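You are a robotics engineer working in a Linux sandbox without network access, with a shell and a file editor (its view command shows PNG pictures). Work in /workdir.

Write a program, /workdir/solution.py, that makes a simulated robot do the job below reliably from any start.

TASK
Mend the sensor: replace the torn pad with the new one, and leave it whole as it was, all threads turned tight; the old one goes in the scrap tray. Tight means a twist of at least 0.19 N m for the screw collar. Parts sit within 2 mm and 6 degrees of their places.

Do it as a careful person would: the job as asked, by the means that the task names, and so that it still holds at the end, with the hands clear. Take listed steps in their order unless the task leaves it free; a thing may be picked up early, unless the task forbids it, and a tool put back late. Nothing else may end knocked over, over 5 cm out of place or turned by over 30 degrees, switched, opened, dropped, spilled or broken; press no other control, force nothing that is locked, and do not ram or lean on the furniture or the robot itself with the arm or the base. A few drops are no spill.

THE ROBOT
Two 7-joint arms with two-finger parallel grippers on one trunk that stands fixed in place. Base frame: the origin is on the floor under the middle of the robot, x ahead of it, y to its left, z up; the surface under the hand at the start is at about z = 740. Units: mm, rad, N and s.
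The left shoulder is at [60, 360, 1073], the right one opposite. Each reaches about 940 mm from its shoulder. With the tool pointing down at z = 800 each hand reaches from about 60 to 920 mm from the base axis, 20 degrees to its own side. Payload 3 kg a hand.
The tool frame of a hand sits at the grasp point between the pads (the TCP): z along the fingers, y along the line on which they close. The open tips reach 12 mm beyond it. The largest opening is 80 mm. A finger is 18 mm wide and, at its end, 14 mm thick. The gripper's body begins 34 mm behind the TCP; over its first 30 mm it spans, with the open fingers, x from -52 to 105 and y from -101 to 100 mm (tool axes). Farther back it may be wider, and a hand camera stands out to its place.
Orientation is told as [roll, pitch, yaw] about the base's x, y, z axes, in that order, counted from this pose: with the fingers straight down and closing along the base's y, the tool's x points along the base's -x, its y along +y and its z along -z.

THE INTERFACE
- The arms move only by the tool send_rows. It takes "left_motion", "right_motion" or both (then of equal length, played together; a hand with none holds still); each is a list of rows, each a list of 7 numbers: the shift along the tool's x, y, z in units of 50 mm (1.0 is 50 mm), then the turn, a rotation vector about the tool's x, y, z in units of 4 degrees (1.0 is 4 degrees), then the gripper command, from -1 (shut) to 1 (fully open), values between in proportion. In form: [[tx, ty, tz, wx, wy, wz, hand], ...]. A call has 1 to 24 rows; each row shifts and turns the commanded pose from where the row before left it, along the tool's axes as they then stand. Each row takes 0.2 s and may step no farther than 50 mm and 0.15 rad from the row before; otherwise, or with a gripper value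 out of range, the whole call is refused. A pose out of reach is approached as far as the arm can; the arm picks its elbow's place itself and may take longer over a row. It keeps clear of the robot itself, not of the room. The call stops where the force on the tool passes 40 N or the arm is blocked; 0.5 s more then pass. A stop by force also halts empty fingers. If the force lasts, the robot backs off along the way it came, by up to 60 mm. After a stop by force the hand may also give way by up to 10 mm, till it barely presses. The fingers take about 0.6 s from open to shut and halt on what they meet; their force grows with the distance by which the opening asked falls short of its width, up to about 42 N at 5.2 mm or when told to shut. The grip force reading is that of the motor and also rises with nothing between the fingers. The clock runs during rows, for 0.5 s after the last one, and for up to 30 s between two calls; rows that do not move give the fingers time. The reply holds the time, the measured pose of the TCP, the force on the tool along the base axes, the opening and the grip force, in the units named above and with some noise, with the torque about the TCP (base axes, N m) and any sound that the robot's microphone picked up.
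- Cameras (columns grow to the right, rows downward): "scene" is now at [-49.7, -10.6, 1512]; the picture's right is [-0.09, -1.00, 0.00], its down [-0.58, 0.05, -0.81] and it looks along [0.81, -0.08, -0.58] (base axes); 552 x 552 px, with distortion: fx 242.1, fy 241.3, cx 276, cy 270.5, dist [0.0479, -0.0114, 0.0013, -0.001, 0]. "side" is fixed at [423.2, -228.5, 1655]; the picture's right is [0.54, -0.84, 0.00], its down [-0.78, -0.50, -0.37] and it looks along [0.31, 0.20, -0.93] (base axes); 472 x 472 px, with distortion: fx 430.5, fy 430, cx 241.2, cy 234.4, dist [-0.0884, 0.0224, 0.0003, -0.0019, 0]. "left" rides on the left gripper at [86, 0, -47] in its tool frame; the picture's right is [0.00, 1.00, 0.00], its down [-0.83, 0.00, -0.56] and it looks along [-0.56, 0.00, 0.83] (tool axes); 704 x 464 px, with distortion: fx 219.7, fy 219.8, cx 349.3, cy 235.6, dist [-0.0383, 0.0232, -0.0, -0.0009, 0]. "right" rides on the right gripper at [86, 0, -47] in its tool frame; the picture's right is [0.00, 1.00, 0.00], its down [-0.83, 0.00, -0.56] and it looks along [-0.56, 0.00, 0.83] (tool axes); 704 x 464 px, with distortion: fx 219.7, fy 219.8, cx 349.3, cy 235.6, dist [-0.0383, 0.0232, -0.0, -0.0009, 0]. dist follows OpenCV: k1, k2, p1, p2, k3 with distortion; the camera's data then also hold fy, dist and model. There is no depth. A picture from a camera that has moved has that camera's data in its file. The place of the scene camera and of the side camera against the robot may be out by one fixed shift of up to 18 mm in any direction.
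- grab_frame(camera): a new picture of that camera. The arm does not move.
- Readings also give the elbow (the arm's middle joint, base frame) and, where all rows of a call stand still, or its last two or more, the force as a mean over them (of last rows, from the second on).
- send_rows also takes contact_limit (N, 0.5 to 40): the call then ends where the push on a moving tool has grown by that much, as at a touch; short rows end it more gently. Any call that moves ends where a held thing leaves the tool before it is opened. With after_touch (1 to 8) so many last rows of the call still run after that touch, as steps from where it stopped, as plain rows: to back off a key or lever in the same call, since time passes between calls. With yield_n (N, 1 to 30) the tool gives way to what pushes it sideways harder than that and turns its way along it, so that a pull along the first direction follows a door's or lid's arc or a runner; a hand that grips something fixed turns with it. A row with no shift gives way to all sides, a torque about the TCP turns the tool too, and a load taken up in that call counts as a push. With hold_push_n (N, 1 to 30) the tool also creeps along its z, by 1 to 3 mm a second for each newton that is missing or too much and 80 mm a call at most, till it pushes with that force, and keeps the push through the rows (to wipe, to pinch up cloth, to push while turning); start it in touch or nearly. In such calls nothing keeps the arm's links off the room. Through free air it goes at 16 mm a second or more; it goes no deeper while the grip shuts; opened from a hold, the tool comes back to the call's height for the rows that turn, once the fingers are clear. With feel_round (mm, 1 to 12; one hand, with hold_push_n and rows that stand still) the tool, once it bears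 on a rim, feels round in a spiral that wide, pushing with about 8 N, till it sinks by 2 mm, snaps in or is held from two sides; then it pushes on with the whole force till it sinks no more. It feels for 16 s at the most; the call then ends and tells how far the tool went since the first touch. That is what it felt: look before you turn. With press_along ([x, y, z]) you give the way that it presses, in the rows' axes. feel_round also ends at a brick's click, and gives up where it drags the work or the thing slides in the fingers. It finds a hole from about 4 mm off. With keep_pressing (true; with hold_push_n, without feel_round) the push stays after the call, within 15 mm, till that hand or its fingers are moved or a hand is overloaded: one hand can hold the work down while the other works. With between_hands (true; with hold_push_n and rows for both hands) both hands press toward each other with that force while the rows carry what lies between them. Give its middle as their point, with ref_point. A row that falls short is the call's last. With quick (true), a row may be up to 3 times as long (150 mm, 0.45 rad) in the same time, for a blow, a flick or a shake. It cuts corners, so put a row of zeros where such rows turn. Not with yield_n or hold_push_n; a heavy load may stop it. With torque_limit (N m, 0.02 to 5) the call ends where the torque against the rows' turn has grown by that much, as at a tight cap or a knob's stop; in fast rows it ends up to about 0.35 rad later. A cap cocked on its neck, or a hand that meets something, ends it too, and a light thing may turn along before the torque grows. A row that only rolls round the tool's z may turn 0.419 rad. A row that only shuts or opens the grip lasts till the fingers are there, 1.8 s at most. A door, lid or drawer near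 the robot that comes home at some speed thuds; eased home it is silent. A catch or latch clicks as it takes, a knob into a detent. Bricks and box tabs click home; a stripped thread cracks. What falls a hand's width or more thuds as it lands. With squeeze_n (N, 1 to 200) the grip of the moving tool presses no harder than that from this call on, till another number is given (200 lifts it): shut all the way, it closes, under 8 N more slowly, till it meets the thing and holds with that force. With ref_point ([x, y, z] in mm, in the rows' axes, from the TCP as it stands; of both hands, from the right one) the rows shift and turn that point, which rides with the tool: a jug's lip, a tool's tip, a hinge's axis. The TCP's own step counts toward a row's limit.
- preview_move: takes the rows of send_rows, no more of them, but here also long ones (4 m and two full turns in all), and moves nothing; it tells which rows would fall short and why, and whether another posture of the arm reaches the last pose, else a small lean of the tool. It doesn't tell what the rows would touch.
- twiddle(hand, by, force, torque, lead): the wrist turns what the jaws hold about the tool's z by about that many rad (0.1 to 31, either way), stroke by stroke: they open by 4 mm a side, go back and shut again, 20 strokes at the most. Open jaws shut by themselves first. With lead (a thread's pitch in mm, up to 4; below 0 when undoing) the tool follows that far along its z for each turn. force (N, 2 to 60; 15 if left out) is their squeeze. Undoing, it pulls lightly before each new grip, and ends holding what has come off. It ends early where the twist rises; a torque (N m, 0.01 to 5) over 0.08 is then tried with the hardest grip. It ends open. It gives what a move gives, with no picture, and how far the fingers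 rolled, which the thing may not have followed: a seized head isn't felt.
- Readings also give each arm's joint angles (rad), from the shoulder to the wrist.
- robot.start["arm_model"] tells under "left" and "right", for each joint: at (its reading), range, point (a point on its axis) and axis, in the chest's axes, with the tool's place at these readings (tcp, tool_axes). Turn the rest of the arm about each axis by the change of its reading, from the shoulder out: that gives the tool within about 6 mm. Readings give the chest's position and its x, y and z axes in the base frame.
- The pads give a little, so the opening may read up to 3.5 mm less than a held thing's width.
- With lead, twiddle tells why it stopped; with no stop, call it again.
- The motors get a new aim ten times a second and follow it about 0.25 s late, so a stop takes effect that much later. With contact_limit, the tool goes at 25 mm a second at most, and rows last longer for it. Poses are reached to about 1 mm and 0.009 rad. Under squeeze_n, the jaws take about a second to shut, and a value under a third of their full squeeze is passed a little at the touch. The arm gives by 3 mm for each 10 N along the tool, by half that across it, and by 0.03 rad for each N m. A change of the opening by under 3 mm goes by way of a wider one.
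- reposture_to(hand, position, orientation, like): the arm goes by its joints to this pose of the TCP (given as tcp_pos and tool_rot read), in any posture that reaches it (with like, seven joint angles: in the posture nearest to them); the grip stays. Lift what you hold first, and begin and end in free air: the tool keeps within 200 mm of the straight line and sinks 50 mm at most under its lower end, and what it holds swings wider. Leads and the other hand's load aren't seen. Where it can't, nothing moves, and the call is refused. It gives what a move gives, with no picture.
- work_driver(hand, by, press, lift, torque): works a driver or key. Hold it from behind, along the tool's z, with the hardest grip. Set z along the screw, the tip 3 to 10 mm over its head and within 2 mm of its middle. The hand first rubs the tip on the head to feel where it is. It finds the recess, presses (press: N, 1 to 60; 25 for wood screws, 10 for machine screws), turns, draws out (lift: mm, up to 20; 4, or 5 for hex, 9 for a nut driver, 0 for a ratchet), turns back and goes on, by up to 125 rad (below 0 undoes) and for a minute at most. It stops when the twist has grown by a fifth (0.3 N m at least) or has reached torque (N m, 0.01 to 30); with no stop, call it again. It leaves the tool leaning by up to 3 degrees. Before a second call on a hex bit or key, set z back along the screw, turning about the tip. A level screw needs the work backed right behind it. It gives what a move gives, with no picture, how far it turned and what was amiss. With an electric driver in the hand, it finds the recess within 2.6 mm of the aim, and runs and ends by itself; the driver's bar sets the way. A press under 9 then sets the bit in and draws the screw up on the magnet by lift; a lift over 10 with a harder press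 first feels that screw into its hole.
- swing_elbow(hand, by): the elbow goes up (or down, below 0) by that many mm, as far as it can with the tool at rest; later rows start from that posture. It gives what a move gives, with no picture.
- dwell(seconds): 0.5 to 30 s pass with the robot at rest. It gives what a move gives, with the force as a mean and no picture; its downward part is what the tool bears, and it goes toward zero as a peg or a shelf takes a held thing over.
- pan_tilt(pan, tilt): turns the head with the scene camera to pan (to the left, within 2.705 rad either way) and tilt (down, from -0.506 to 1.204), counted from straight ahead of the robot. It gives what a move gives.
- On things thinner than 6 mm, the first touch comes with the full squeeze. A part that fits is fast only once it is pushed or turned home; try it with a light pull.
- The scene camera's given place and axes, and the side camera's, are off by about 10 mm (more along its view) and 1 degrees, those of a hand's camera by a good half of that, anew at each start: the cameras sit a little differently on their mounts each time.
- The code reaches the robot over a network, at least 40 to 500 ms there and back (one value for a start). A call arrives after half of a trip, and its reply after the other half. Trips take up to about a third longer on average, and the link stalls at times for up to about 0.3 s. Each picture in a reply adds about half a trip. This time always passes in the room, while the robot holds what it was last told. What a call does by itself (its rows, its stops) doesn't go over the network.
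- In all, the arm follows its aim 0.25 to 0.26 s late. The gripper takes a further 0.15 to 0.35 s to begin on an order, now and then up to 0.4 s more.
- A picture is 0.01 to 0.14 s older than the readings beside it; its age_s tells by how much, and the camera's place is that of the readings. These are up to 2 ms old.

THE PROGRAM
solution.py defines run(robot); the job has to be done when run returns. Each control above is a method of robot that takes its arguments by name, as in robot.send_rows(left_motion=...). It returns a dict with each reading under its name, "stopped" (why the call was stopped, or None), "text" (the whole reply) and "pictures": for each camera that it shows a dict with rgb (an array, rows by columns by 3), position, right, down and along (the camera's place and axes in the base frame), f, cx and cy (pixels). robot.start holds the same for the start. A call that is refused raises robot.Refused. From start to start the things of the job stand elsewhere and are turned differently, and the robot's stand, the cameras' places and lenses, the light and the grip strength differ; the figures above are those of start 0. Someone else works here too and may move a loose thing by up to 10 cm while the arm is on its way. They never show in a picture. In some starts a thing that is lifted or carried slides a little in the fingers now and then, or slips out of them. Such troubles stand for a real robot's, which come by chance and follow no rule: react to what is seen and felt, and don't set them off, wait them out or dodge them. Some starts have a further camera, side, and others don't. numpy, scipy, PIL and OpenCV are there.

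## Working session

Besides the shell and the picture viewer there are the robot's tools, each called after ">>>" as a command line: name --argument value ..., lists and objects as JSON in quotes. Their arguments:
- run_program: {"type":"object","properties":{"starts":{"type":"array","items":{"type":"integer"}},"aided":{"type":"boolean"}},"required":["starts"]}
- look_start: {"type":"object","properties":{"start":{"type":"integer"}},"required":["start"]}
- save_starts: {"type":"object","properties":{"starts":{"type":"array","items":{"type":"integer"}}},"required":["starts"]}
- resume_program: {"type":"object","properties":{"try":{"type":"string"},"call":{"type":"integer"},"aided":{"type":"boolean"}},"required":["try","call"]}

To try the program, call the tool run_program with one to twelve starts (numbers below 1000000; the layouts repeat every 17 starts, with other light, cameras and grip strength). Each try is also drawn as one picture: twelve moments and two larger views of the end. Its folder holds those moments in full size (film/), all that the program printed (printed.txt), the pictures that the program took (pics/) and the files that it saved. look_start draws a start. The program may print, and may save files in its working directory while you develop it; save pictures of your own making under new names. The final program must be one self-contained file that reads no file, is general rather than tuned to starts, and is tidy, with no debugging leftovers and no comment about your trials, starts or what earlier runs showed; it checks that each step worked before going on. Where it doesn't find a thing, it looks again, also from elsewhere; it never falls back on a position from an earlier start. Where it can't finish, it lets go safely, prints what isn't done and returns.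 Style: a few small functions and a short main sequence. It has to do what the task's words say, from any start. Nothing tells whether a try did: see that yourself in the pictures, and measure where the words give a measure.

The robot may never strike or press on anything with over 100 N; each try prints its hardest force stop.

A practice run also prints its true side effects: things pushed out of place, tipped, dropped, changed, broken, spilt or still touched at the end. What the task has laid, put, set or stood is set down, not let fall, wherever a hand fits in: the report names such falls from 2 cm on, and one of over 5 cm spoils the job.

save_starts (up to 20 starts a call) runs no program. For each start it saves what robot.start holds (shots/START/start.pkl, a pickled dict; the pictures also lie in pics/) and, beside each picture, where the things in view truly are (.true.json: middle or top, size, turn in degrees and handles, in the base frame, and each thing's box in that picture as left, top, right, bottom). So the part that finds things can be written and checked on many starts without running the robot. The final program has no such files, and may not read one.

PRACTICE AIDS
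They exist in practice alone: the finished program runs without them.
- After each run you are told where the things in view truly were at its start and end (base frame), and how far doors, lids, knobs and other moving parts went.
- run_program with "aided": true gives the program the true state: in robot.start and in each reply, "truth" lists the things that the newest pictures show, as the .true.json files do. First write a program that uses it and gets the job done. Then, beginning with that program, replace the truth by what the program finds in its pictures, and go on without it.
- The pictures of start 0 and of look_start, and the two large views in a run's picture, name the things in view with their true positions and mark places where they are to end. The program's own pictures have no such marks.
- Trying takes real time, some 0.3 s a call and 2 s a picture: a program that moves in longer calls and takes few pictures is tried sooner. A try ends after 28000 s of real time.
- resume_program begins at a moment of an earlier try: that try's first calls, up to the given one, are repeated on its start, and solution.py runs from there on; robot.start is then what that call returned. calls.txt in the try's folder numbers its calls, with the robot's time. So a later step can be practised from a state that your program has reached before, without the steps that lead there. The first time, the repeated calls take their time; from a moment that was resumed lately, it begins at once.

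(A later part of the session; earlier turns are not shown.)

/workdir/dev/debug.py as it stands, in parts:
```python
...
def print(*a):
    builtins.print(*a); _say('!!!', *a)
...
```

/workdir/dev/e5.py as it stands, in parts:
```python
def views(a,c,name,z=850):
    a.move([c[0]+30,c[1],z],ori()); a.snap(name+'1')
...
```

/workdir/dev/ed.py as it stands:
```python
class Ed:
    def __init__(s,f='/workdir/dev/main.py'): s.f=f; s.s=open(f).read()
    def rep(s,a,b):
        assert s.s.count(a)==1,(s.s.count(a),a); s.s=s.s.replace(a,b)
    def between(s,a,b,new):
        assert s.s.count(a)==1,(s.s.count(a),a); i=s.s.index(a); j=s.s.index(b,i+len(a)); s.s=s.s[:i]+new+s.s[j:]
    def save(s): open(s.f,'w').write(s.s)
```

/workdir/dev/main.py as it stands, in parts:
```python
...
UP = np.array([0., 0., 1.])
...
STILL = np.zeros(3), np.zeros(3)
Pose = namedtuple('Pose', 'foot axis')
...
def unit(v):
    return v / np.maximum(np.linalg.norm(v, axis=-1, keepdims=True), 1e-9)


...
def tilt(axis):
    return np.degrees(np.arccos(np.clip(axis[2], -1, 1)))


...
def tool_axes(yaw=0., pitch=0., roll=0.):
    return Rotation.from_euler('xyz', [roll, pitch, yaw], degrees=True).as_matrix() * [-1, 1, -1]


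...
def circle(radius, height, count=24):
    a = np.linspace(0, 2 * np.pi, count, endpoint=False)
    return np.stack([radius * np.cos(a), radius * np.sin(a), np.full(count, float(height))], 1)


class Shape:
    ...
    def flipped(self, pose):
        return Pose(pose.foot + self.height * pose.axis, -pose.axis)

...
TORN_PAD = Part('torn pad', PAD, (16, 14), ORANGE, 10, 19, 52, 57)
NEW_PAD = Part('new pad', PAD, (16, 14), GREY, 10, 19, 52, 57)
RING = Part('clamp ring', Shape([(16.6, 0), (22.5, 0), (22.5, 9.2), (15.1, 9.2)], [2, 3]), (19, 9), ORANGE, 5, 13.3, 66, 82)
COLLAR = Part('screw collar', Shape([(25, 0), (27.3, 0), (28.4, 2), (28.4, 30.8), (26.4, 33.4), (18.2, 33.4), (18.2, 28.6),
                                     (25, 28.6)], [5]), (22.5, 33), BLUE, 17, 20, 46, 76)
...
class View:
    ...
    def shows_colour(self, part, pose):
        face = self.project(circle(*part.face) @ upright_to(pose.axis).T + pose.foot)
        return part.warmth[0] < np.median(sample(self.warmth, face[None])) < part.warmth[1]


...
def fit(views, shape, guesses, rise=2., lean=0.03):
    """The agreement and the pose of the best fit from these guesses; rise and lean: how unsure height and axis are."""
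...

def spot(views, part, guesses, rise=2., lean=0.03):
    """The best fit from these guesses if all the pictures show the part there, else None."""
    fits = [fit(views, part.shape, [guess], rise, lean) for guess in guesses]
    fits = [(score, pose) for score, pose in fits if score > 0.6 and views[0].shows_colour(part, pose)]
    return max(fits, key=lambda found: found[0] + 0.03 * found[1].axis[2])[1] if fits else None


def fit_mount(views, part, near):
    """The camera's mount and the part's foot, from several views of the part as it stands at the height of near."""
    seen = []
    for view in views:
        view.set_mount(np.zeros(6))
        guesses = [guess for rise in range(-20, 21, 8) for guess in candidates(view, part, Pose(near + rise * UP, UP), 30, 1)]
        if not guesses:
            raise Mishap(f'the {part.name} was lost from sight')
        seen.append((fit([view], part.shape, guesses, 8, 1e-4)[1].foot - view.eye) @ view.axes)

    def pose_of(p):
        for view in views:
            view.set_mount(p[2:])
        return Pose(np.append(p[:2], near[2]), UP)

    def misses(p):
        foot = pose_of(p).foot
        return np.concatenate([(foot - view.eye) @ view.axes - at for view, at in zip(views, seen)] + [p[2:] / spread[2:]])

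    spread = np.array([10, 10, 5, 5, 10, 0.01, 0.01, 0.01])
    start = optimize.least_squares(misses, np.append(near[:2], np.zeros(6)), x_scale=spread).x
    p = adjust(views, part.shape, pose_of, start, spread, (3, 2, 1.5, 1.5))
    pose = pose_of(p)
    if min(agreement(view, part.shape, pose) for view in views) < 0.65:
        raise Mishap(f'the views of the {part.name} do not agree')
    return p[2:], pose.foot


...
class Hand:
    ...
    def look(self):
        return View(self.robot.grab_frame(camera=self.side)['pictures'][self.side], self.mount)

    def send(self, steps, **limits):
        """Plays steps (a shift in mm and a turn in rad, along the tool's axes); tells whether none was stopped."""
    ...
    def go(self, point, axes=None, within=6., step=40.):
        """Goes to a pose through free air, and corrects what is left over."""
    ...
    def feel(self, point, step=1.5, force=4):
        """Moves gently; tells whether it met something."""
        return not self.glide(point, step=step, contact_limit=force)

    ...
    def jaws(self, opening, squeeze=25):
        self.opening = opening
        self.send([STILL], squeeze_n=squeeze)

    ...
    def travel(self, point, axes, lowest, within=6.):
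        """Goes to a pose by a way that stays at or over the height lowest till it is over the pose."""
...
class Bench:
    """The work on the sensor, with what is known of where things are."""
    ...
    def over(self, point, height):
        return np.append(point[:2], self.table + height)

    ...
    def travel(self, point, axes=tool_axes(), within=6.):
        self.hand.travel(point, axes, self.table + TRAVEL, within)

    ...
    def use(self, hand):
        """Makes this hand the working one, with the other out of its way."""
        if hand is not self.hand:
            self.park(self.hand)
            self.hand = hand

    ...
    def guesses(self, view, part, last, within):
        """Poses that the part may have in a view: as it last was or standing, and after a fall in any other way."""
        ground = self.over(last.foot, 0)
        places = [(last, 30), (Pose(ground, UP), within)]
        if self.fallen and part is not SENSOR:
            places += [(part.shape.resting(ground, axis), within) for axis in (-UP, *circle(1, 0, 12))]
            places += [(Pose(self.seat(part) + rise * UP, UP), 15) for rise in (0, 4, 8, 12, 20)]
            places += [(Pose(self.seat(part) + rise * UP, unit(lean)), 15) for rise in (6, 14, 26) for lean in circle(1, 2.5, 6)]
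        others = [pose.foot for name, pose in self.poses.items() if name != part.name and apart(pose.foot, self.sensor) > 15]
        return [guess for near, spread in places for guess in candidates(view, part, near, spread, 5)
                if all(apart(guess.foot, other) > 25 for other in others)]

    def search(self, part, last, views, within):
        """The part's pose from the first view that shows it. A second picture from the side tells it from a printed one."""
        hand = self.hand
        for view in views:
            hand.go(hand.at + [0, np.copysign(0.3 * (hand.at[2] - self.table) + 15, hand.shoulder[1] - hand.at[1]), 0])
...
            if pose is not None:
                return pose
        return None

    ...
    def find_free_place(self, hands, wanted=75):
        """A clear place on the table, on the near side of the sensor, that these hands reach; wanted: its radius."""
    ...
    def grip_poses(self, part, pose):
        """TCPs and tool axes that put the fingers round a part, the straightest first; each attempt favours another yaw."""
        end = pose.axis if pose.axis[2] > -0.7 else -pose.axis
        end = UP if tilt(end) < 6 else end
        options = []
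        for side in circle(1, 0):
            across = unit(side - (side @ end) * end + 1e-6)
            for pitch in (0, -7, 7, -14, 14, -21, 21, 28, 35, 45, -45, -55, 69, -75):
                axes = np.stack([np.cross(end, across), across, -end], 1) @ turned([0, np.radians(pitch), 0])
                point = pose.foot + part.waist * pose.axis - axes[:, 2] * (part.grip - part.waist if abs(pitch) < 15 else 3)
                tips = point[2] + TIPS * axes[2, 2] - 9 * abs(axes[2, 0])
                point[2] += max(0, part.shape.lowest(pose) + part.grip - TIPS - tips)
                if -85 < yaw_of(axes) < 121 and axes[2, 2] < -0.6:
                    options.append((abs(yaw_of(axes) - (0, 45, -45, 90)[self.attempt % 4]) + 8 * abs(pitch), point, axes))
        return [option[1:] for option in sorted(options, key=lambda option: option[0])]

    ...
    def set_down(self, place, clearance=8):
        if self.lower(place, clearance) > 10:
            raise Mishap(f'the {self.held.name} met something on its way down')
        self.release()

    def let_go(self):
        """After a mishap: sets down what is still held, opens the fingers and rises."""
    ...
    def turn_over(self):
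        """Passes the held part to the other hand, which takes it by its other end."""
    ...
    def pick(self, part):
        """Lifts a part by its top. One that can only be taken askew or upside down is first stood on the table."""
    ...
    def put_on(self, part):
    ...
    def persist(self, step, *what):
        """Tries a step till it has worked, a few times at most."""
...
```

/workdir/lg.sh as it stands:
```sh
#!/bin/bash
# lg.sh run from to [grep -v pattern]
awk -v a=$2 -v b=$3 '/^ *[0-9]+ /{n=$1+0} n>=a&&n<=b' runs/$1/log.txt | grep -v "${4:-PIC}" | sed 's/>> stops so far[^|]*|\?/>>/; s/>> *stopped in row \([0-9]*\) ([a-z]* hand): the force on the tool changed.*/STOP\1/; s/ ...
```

```bash
cd /workdir && ./lg.sh 019_start3 36 121 | grep -v 'take>grasp>\(go\|jaws\)\|lower>feel.*w[0-9.]* $\|release\|park' | cut -c1-170 | grep -v '^   \* new pad.*t\(0\|1\|179\|180\)$'
```

```text
     = find_free_place [499.6,106,739.7]
 37 75s turn_over>go R[479.1,-72.2,979.2] r[89.5,-45.1,0.4] F[0,0,1] T-0.02 w36.4 
   * new pad[478,-67,978]t89
 38 79s turn_over>go L[480.2,74.4,979.4] r[-90.1,44.9,-0.3] F[-1,0,-0] T-0.02 w80.0 
   * new pad[478,-67,978]t90
 39 80s turn_over>jaws L[479.8,74.1,979.7] r[-90.1,44.9,-0.1] F[0,-1,-0] T0.0 w62.3 
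   * new pad[478,-66,978]t90
 40 82s turn_over>go L[478.2,-25.8,977.3] r[-90.1,44.9,-0.1] F[-1,0,-0] T-0.01 w59.5 
   * new pad[478,-67,978]t90
 41 84s turn_over>go L[478.2,-24.7,977.7] r[-90.1,44.9,-0.1] F[1,1,0] T0.0 w59.5 
 42 88s turn_over>feel L[478.2,-65.1,977.9] r[-90.1,44.9,-0.1] F[1,-0,0] T0.0 w59.5 
 43 90s turn_over>jaws L[478.2,-65,978] r[-90.1,44.9,-0.1] F[-1,1,0] T-0.02 w37.1 
 44 91s turn_over>close_on>jaws L[478.2,-65.1,978] r[-90,44.9,-0.1] F[-0,1,-1] T0.03 w37.1 
 45 94s turn_over>jaws R[479.2,-72.2,979] r[90.1,-45,-0.1] F[-0,1,1] T-0.02 w80.0 
 46 96s turn_over L[476.4,44.7,977] r[-90,44.9,-0.1] F[0,1,0] T0.03 w37.1 
   * new pad[476,43,977]t90
 47 98s turn_over R[478.9,-183.4,979.4] r[90.1,-45,-0.1] F[0,0,1] T0.03 w80.0 
   * new pad[477,43,977]t90
 49 106s turn_over>go L[478.4,45.7,977.7] r[0.2,0.4,0.1] F[0,-0,-0] T0.02 w37.1 
 50 108s set_down>lower>go L[499.7,106.9,860.8] r[1.4,-0.9,0.1] F[0,0,-1] T0.02 w37.1 
   * new pad[500,107,859]t178
 51 110s set_down>lower>go L[499.9,103.8,797.5] r[1.4,-0.9,0.1] F[-1,-1,-0] T0.02 w37.1 
   * new pad[500,104,796]t178
   * new pad[500,106,789]t178
   * new pad[499,105,781]t178
   * new pad[500,105,776]t178
   * new pad[501,106,769]t178
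   * new pad[500,107,761]t178
 57 124s set_down>lower>feel L[499.4,105.2,756.6] r[1.4,-0.8,0.1] F[-0,0,1] T0.02 w37.1 STOP6
   * new pad[499,105,755]t178
     = lower -1.3
!!! TEST upside down now
 61 136s pick>take>find>go R[517,105.4,860.7] r[-0.1,0.1,0] F[-1,-0,-0] T0.0 w80.0 
 63 138s pick>take>find>search>go R[515,54.7,859.8] r[-0.1,0.1,0] F[0,-0,0] T0.01 w80.0 
     = fit 0.66 [503.5,108.7,743.8] tilt 9.5 dir -100
     = fit 0.66 [503.1,108,743.9] tilt 7.4
     = fit 0.96 [498.7,105.5,770.7] tilt 175.1
     = spot new pad 183 [498.7,105.5,770.7] tilt 175.1
     = fit 0.91 [498.6,105.1,770.6] tilt 177.7
 69 161s pick>take>grasp>feel R[499.3,104.7,773.4] r[-0.1,0.1,-0.1] F[0,0,-0] T0.04 w59.8 
     = fit 0.75 [498.5,104.8,770.5] tilt 178.3
 71 163s pick>take>grasp>feel R[498.2,104.8,769.1] r[-0.1,0.1,-0.1] F[1,1,0] T0.0 w59.8 
 72 166s pick>take>grasp>close_on>jaws R[498.2,104.8,769.1] r[-0.1,0.1,-0.1] F[-0,-0,0] T-0.02 w36.9 
 73 168s pick>take>lift>pull>feel R[498.2,104.7,778] r[-0.1,0.1,-0.1] F[1,0,0] T-0.03 w36.9 
 74 170s pick>take>lift>go R[499.3,103.3,861.5] r[-0.1,0.1,-0.1] F[-1,0,-1] T0.03 w36.9 
 75 172s pick>find_free_place>go R[506.1,-48.9,998.9] r[-0.1,0.1,-0.1] F[-0,-0,0] T0.03 w36.9 
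     = find_free_place [523.6,-20,739.7]
 77 177s pick>turn_over>go R[480.7,-71.5,979.7] r[89.8,-44.9,0] F[-0,-1,-0] T0.01 w36.9 
   * new pad[481,-57,980]t90
 78 181s pick>turn_over>go L[481.3,72.7,981.8] r[-89.5,44.8,0.5] F[0,-1,1] T0.0 w53.1 
 79 182s pick>turn_over>jaws L[481.3,72.8,981.8] r[-89.5,44.8,0.5] F[0,0,0] T-0.02 w60.4 
 80 184s pick>turn_over>go L[479.5,-12.3,982.3] r[-89.5,44.8,0.5] F[1,0,0] T0.0 w60.4 
 81 186s pick>turn_over>go L[481.7,-15,980.2] r[-89.5,44.8,0.6] F[0,0,-0] T-0.04 w60.4 
 82 188s pick>turn_over>go L[482.5,-13.5,981.9] r[-89.5,44.8,0.5] F[1,-0,1] T-0.01 w60.4 
 83 192s pick>turn_over>feel L[482.2,-54.9,981.1] r[-89.5,44.8,0.5] F[0,-0,0] T-0.02 w60.4 
 84 194s pick>turn_over>jaws L[482.1,-54.9,980.9] r[-89.3,44.8,0.5] F[-3,0,-0] T-0.06 w37.0 
   * new pad[482,-57,981]t90
 85 195s pick>turn_over>close_on>jaws L[482.1,-54.9,980.9] r[-89.3,44.8,0.5] F[-4,0,1] T-0.06 w37.0 
 86 197s pick>turn_over>jaws R[480.2,-71.4,980.2] r[89.8,-44.8,0.2] F[0,-0,-0] T-0.02 w79.8 
   * new pad[482,-57,982]t90
 87 200s pick>turn_over L[481.1,54.5,981] r[-89.5,44.8,0.5] F[-0,-1,-0] T0.0 w37.0 
   * new pad[481,52,981]t90
 88 202s pick>turn_over R[481.4,-181.7,978.5] r[89.8,-44.8,0.2] F[0,-0,-0] T-0.03 w79.8 
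 90 210s pick>turn_over>go L[481.9,53.4,980.5] r[-0.3,-0.1,-0.1] F[0,0,-1] T0.01 w37.0 
 91 212s pick>set_down>lower>go L[520.2,-20.3,858] r[-1.3,0.5,-0.1] F[-0,-0,0] T0.01 w37.0 
   * new pad[520,-20,855]t2
 92 214s pick>set_down>lower>go L[526.5,-17.2,799.6] r[-1.3,0.5,-0.1] F[0,-0,0] T0.01 w37.0 
   * new pad[526,-17,797]t2
   * new pad[525,-20,788]t2
   * new pad[524,-19,780]t2
   * new pad[523,-20,775]t2
   * new pad[525,-20,768]t2
   * new pad[523,-21,760]t2
 98 228s pick>set_down>lower>feel L[523.8,-20.1,758.1] r[-1.3,0.5,-0.1] F[-0,-0,0] T-0.01 w37.0 STOP5
   * new pad[524,-20,756]t2
     = lower 0.4
102 239s pick>take>find>go R[537.8,-21.8,858.3] r[0.1,-0.3,0.2] F[-0,1,0] T0.0 w79.8 
104 242s pick>take>find>search>go R[537.4,-72.9,859] r[0.1,-0.3,0.2] F[0,-1,-0] T0.0 w79.8 
     = fit 0.74 [524.7,-19.7,740.2] tilt 6.1
     = fit 0.74 [524.7,-19.7,740.2] tilt 6.3
     = spot new pad 158 [524.7,-19.7,740.2] tilt 6.1
     = fit 0.86 [523.9,-19.8,741] tilt 4.0
110 267s pick>take>grasp>feel R[521,-19.5,764.5] r[0.9,-6,0] F[0,-0,-0] T0.0 w59.8 
     = fit 0.80 [524.1,-19.9,740] tilt 2.6
112 269s pick>take>grasp>feel R[523,-19.5,758.8] r[0.9,-6,0] F[-0,0,-0] T0.0 w59.8 
113 271s pick>take>grasp>close_on>jaws R[523,-19.4,758.9] r[0.9,-6,0] F[0,-0,0] T-0.01 w37.1 
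114 274s pick>take>lift>pull>feel R[522.5,-19.5,766.9] r[0.9,-6,0] F[-0,0,-0] T0.01 w37.1 
115 276s pick>take>lift>go R[522.4,-19.5,859.3] r[0.9,-6,0] F[1,1,-0] T0.02 w37.1 
!!! TEST picked; now lay it
116 278s find_free_place>go R[510.1,-51.8,1000] r[0.1,-0.2,0] F[-1,0,1] T-0.04 w37.1 
   * new pad[510,-52,996]t6
     = find_free_place [489.6,126,739.7]
118 282s go R[493.1,64.8,908.2] r[-10.4,52.7,18.7] F[-0,0,-0] T0.03 w36.5 >> right hand out of reach,approached as far as the arm can: row 8 (row 8: the arm is stretched;
   * new pad[490,63,905]t60
119 283s go R[492.7,66,907.2] r[-10.2,53.1,18.9] F[0,1,-0] T0.05 w36.5 >> right hand out of reach,approached as far as the arm can: row 1 (row 1: the arm is stretched; sh
   * new pad[490,64,904]t60
120 284s go R[492,65.2,906.6] r[-10.3,53.5,19.2] F[0,-1,0] T0.0 w36.5 >> right hand out of reach,approached as far as the arm can: row 1 (row 1: joint 3 at its end (1 is 
   * new pad[489,63,903]t61
Traceback (most recent call last):
  File "solution.py",line 938,in run
    try: _run(_Spy(robot))
         ~~~~^^^^^^^^^^^^^
  File "solution.py",line 958,in _run
    b.travel(b.over(place,120),tool_axes(40,80))
    ~~~~~~~~^^^^^^^^^^^^^^^^^^^^^^^^^^^^^^^^^^^^^^^
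  File "solution.py",line 432,in travel
    self.hand.travel(point,axes,self.table + TRAVEL,within)
    ~~~~~~~~~~~~~~~~^^^^^^^^^^^^^^^^^^^^^^^^^^^^^^^^^^^^^^^^^^
  File "solution.py",line 411,in travel
    self.go(point,axes,within)
    ~~~~~~~^^^^^^^^^^^^^^^^^^^^^
  File "solution.py",line 384,in go
    raise Mishap(f'the {self.side} arm fell short of its aim')
<run_path>.Mishap: the right arm fell short of its aim
```

```bash
cd /workdir && python3 - <<'E'
import sys,re; sys.path.insert(0,'dev')
from ed import Ed
e=Ed()
e.between("def spot(views","def fit_mount",'''def spot(views, part, guesses, rise=2.):
    """The best fit from these guesses if all the pictures show the part there, else None. Standing on end is likeliest."""
    fits = [fit(views, part.shape, [guess], rise, 0.02 if abs(guess.axis[2]) > 0.99 else 0.15) for guess in guesses]
    fits = [(score + 0.02 * pose.axis[2] + 0.05 * (abs(pose.axis[2]) > 0.998), pose)
            for score, pose in fits if score > 0.6 and views[0].shows_colour(part, pose)]
    return max(fits, key=lambda found: found[0])[1] if fits else None


''')
e.rep("""            rise, lean = (4, 0.15) if self.fallen else (2, 0.03)
            pose = spot([view, hand.look()], part, self.guesses(view, part, last, within), rise if hand.calibrated else 8, lean)
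""","""            rise = 2 + 2 * self.fallen if hand.calibrated else 8
            pose = spot([view, hand.look()], part, self.guesses(view, part, last, within), rise)
""")
e.rep("for axis in (-UP, *circle(1, 0, 12))]","for axis in (-UP, *circle(1, 0, 12), *unit(circle(1, 3, 4)))]")
e.rep("end = UP if tilt(end) < 6 else end","end = UP if tilt(end) < 8 else end")
e.save()
E
cat > dev/test_drop.py <<'E'

def _run(robot):
    rng = np.random.default_rng(int(np.asarray(robot.start['pictures']['scene']['rgb']).sum()))
    b = Bench(robot)
    def _drop(part):
        b.fallen = b.fallen or part.name in dropped
        b.pick(part)
        place = b.find_free_place(b.hands, 120)
        kind = rng.choice(['tilt', 'tilt', 'flip', 'near'])
        print('TEST drop', part.name, kind)
        if kind == 'flip':
            b.hold = part.shape.flipped(b.hold); b.turn_over(); b.set_down(place, 30); b.use(b.hands[0])
        else:
            if kind == 'near':
                a = rng.uniform(0, 2 * np.pi); place = b.sensor + rng.uniform(12, 70) * np.array([np.cos(a), np.sin(a), 0])
                b.travel(b.over(place, 120))
            else:
                b.travel(b.over(place, 120), tool_axes(rng.uniform(-85, -50), rng.uniform(55, 75)))
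                b.hand.feel(b.over(place, 62), step=5)
            b.hand.jaws(80); b.hand.send([STILL] * 5); b.held = None
            b.hand.go(b.over(place, 150)); b.travel(b.over(place, 150))
            b.poses[part.name] = Pose(b.over(place, 0), UP)
        dropped.add(part.name)
    def _put(part):
        b.fallen = True; b.put_on(part)
    dropped = set()
    try:
        b.persist(b.find_sensor); b.persist(b.set_aside, COLLAR); b.persist(b.set_aside, RING); b.persist(b.scrap, TORN_PAD)
        for part in (NEW_PAD, RING, COLLAR):
            b.use(b.hands[0])
            b.persist(_drop, part); b.persist(_put, part)
            print('TEST ok', part.name)
    except Mishap as m:
        print('TEST FAILED', m); b.let_go()
E
cat dev/main.py dev/debug.py dev/test_drop.py > solution.py; python3 -m py_compile solution.py
```

```text
(no output)
```

>>> run_program --starts '[29,30,31,32,33,34,35,36]' --aided true

```text
start 29: the program ran to its end; ended at 510 s after 258 calls; force stops 0; side effects: none; picture: runs/020_start29/film.png
truly, at the start (base frame, mm): new pad middle [745.0, -63.0, 755.0], turned 63.0 degrees; clamp ring middle [720.0, 50.0, 810.0], turned -90.0 degrees; screw collar middle [720.0, 50.0, 802.0], turned -90.0 degrees; torn pad middle [720.0, 50.0, 807.0], turned -90.0 degrees; scrap top [692.0, 321.0, 744.0], turned -91.0 degrees; scrap tray middle [692.0, 321.0, 754.0], turned -91.0 degrees; cradle bracket middle [480.0, -10.0, 760.0], turned 91.0 degrees; spares dish middle [624.0, -90.0, 747.0], turned -53.0 degrees
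truly, at the end (base frame, mm): new pad middle [745.0, -63.0, 755.0], turned 63.0 degrees; clamp ring middle [598.0, 162.0, 744.0], turned -90.0 degrees; screw collar middle [592.0, 50.0, 756.0], turned -140.0 degrees; torn pad middle [504.0, 115.0, 755.0], turned -90.0 degrees; scrap top [692.0, 321.0, 744.0], turned -91.0 degrees; cradle bracket middle [480.0, -10.0, 760.0], turned 91.0 degrees; spares dish middle [624.0, -90.0, 747.0], turned -53.0 degrees; scrap tray middle [692.0, 321.0, 754.0], turned -91.0 degrees; touch sensor leaflet middle [955.0, -4.0, 873.0], turned -92.0 degrees
Trouble: the torn pad was not found.
Trouble: the torn pad was lost from sight.
Trouble: the torn pad was lost from sight.
Trouble: the torn pad was lost from sight.
Trouble: the torn pad was lost from sight.
Trouble: the torn pad was lost from sight.
TEST FAILED it went wrong too often

start 30: the program ran to its end; ended at 627 s after 287 calls; force stops 0; side effects: none; picture: runs/020_start30/film.png
truly, at the start (base frame, mm): new pad middle [770.0, -166.0, 755.0], turned -106.0 degrees; clamp ring middle [670.0, 0.0, 810.0], turned -90.0 degrees; screw collar middle [670.0, 0.0, 802.0], turned -90.0 degrees; torn pad middle [670.0, 0.0, 807.0], turned -90.0 degrees; scrap top [805.0, 246.0, 744.0], turned -117.0 degrees; spares dish middle [553.0, -106.0, 747.0], turned -110.0 degrees; cradle bracket middle [430.0, -60.0, 760.0], turned 91.0 degrees; scrap tray middle [805.0, 246.0, 754.0], turned -117.0 degrees
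truly, at the end (base frame, mm): new pad middle [770.0, -166.0, 755.0], turned -106.0 degrees; clamp ring middle [607.0, 151.0, 744.0], turned -90.0 degrees; screw collar middle [542.0, 40.0, 756.0], turned -141.0 degrees; torn pad middle [501.0, 146.0, 755.0], turned -179.0 degrees; scrap top [805.0, 246.0, 744.0], turned -117.0 degrees; cradle bracket middle [430.0, -60.0, 760.0], turned 91.0 degrees; spares dish middle [553.0, -106.0, 747.0], turned -110.0 degrees; scrap tray middle [805.0, 246.0, 754.0], turned -117.0 degrees
Trouble: the torn pad was not found.
Trouble: the torn pad is not rightly between the fingers.
Trouble: the torn pad is not rightly between the fingers.
Trouble: the torn pad was lost from sight.
Trouble: the torn pad was lost from sight.
Trouble: the torn pad was lost from sight.
TEST FAILED it went wrong too often

start 31: the program ran to its end; ended at 522 s after 268 calls; force stops 0; side effects: none; picture: runs/020_start31/film.png
truly, at the start (base frame, mm): new pad middle [673.0, -198.0, 755.0], turned -14.0 degrees; clamp ring middle [670.0, 50.0, 810.0], turned -90.0 degrees; screw collar middle [670.0, 50.0, 802.0], turned -90.0 degrees; torn pad middle [670.0, 50.0, 807.0], turned -90.0 degrees; scrap top [613.0, 233.0, 744.0], turned -116.0 degrees; scrap tray middle [613.0, 233.0, 754.0], turned -116.0 degrees; spares dish middle [552.0, -77.0, 747.0], turned -73.0 degrees; cradle bracket middle [430.0, -10.0, 760.0], turned 91.0 degrees
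truly, at the end (base frame, mm): new pad middle [673.0, -198.0, 755.0], turned -14.0 degrees; clamp ring middle [471.0, 148.0, 744.0], turned -90.0 degrees; screw collar middle [543.0, 61.0, 756.0], turned -139.0 degrees; torn pad middle [671.0, 49.0, 807.0], turned -90.0 degrees; scrap top [613.0, 233.0, 744.0], turned -116.0 degrees; spares dish middle [552.0, -77.0, 747.0], turned -73.0 degrees; scrap tray middle [613.0, 233.0, 754.0], turned -116.0 degrees; touch sensor leaflet middle [912.0, 69.0, 873.0], turned -87.0 degrees; cradle bracket middle [430.0, -10.0, 760.0], turned 91.0 degrees
Trouble: the torn pad is no longer where it was seen.
Trouble: the torn pad is no longer where it was seen.
Trouble: the torn pad did not come away.
Trouble: the torn pad is not rightly between the fingers.
Trouble: the torn pad did not come away.
Trouble: the torn pad is not rightly between the fingers.
TEST FAILED it went wrong too often

start 32: the program ran to its end; ended at 503 s after 284 calls; force stops 0; side effects: none; picture: runs/020_start32/film.png
truly, at the start (base frame, mm): new pad middle [576.0, 19.0, 755.0], turned 106.0 degrees; clamp ring middle [670.0, 0.0, 810.0], turned -90.0 degrees; screw collar middle [670.0, 0.0, 802.0], turned -90.0 degrees; torn pad middle [670.0, 0.0, 807.0], turned -90.0 degrees; scrap top [686.0, 156.0, 744.0], turned -93.0 degrees; cradle bracket middle [430.0, -60.0, 760.0], turned 91.0 degrees; spares dish middle [734.0, -176.0, 747.0], turned -67.0 degrees; scrap tray middle [686.0, 156.0, 754.0], turned -93.0 degrees
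truly, at the end (base frame, mm): new pad middle [576.0, 19.0, 755.0], turned 106.0 degrees; clamp ring middle [546.0, 116.0, 744.0], turned -90.0 degrees; screw collar middle [547.0, -76.0, 756.0], turned -139.0 degrees; torn pad middle [467.0, 48.0, 755.0], turned -90.0 degrees; scrap top [686.0, 156.0, 744.0], turned -93.0 degrees; cradle bracket middle [430.0, -60.0, 760.0], turned 91.0 degrees; scrap tray middle [686.0, 156.0, 754.0], turned -93.0 degrees; spares dish middle [734.0, -176.0, 747.0], turned -67.0 degrees
Trouble: the torn pad was not found.
Trouble: the views of the torn pad do not agree.
Trouble: the torn pad was lost from sight.
Trouble: the torn pad was lost from sight.
Trouble: the torn pad was lost from sight.
Trouble: the torn pad was lost from sight.
TEST FAILED it went wrong too often

start 33: the program ran to its end; ended at 505 s after 262 calls; force stops 0; side effects: none; picture: runs/020_start33/film.png
truly, at the start (base frame, mm): new pad middle [777.0, -176.0, 755.0], turned -37.0 degrees; clamp ring middle [670.0, -50.0, 810.0], turned -90.0 degrees; screw collar middle [670.0, -50.0, 802.0], turned -90.0 degrees; torn pad middle [670.0, -50.0, 807.0], turned -90.0 degrees; scrap top [721.0, 221.0, 744.0], turned -65.0 degrees; scrap tray middle [721.0, 221.0, 754.0], turned -65.0 degrees; spares dish middle [561.0, -169.0, 747.0], turned -79.0 degrees; cradle bracket middle [430.0, -110.0, 760.0], turned 91.0 degrees
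truly, at the end (base frame, mm): new pad middle [777.0, -176.0, 755.0], turned -37.0 degrees; clamp ring middle [618.0, 103.0, 744.0], turned -90.0 degrees; screw collar middle [546.0, -33.0, 756.0], turned -140.0 degrees; torn pad middle [670.0, -49.0, 807.0], turned -89.0 degrees; scrap top [721.0, 221.0, 744.0], turned -65.0 degrees; spares dish middle [561.0, -169.0, 747.0], turned -79.0 degrees; cradle bracket middle [430.0, -110.0, 760.0], turned 91.0 degrees; touch sensor leaflet middle [958.0, -97.0, 873.0], turned -100.0 degrees; scrap tray middle [721.0, 221.0, 754.0], turned -65.0 degrees
Trouble: the torn pad is no longer where it was seen.
Trouble: the torn pad is no longer where it was seen.
Trouble: the torn pad is no longer where it was seen.
Trouble: the torn pad is not rightly between the fingers.
Trouble: the torn pad is not rightly between the fingers.
Trouble: the torn pad is no longer where it was seen.
TEST FAILED it went wrong too often

start 34: the program ran to its end; ended at 790 s after 438 calls; force stops 0; side effects: none; picture: runs/020_start34/film.png
truly, at the start (base frame, mm): new pad middle [783.0, -282.0, 755.0], turned 145.0 degrees; clamp ring middle [720.0, -150.0, 810.0], turned -90.0 degrees; screw collar middle [720.0, -150.0, 802.0], turned -90.0 degrees; torn pad middle [720.0, -150.0, 807.0], turned -90.0 degrees; scrap top [698.0, 128.0, 744.0], turned -62.0 degrees; scrap tray middle [698.0, 128.0, 754.0], turned -62.0 degrees; spares dish middle [592.0, -343.0, 747.0], turned -81.0 degrees; cradle bracket middle [480.0, -210.0, 760.0], turned 91.0 degrees
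truly, at the end (base frame, mm): new pad middle [719.0, -151.0, 807.0], turned -67.0 degrees; clamp ring middle [719.0, -151.0, 810.0], turned 11.0 degrees; screw collar middle [720.0, -150.0, 802.0], turned -135.0 degrees; torn pad middle [698.0, 129.0, 759.0], turned -135.0 degrees; scrap top [698.0, 128.0, 744.0], turned -62.0 degrees; touch sensor leaflet middle [934.0, -184.0, 873.0], turned -89.0 degrees; spares dish middle [592.0, -343.0, 747.0], turned -81.0 degrees; cradle bracket middle [480.0, -210.0, 760.0], turned 91.0 degrees; scrap tray middle [698.0, 128.0, 754.0], turned -62.0 degrees
Trouble: the torn pad was lost from sight.
TEST drop new pad tilt
TEST ok new pad
TEST drop clamp ring flip
TEST ok clamp ring
TEST drop screw collar near
TEST ok screw collar

start 35: the program ran to its end; ended at 500 s after 284 calls; force stops 0; side effects: none; picture: runs/020_start35/film.png
truly, at the start (base frame, mm): new pad middle [534.0, 44.0, 755.0], turned 128.0 degrees; clamp ring middle [670.0, 50.0, 810.0], turned -90.0 degrees; screw collar middle [670.0, 50.0, 802.0], turned -90.0 degrees; torn pad middle [670.0, 50.0, 807.0], turned -90.0 degrees; scrap top [586.0, 260.0, 744.0], turned -94.0 degrees; scrap tray middle [586.0, 260.0, 754.0], turned -94.0 degrees; spares dish middle [656.0, -140.0, 747.0], turned -90.0 degrees; cradle bracket middle [430.0, -10.0, 760.0], turned 91.0 degrees; touch sensor leaflet middle [928.0, 58.0, 873.0], turned -108.0 degrees
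truly, at the end (base frame, mm): new pad middle [534.0, 44.0, 755.0], turned 128.0 degrees; clamp ring middle [482.0, 130.0, 744.0], turned -90.0 degrees; screw collar middle [538.0, -54.0, 756.0], turned -140.0 degrees; torn pad middle [529.0, -176.0, 755.0], turned -93.0 degrees; scrap top [586.0, 260.0, 744.0], turned -94.0 degrees; spares dish middle [656.0, -140.0, 747.0], turned -90.0 degrees; cradle bracket middle [430.0, -10.0, 760.0], turned 91.0 degrees; touch sensor leaflet middle [928.0, 58.0, 873.0], turned -108.0 degrees
Trouble: the torn pad is not rightly between the fingers.
Trouble: the torn pad did not come away.
Trouble: the torn pad is not rightly between the fingers.
Trouble: the torn pad is not rightly between the fingers.
Trouble: the torn pad was lost from sight.
Trouble: the torn pad was lost from sight.
TEST FAILED it went wrong too often

start 36: the program ran to its end; ended at 588 s after 300 calls; force stops 0; side effects: none; picture: runs/020_start36/film.png
truly, at the start (base frame, mm): new pad middle [832.0, -226.0, 755.0], turned 126.0 degrees; clamp ring middle [770.0, -50.0, 810.0], turned -90.0 degrees; screw collar middle [770.0, -50.0, 802.0], turned -90.0 degrees; torn pad middle [770.0, -50.0, 807.0], turned -90.0 degrees; scrap top [762.0, 180.0, 744.0], turned -65.0 degrees; spares dish middle [668.0, -251.0, 747.0], turned -75.0 degrees; scrap tray middle [762.0, 180.0, 754.0], turned -65.0 degrees; cradle bracket middle [530.0, -110.0, 760.0], turned 91.0 degrees
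truly, at the end (base frame, mm): new pad middle [832.0, -226.0, 755.0], turned 126.0 degrees; clamp ring middle [650.0, 77.0, 744.0], turned -90.0 degrees; screw collar middle [646.0, -37.0, 756.0], turned -139.0 degrees; torn pad middle [562.0, 23.0, 755.0], turned -112.0 degrees; scrap top [762.0, 180.0, 744.0], turned -65.0 degrees; scrap tray middle [762.0, 180.0, 754.0], turned -65.0 degrees; cradle bracket middle [530.0, -110.0, 760.0], turned 91.0 degrees; spares dish middle [668.0, -251.0, 747.0], turned -75.0 degrees
Trouble: the torn pad was not found.
Trouble: the torn pad is no longer where it was seen.
Trouble: the views of the torn pad do not agree.
Trouble: the views of the torn pad do not agree.
Trouble: the torn pad was lost from sight.
Trouble: the views of the torn pad do not agree.
TEST FAILED it went wrong too often
```

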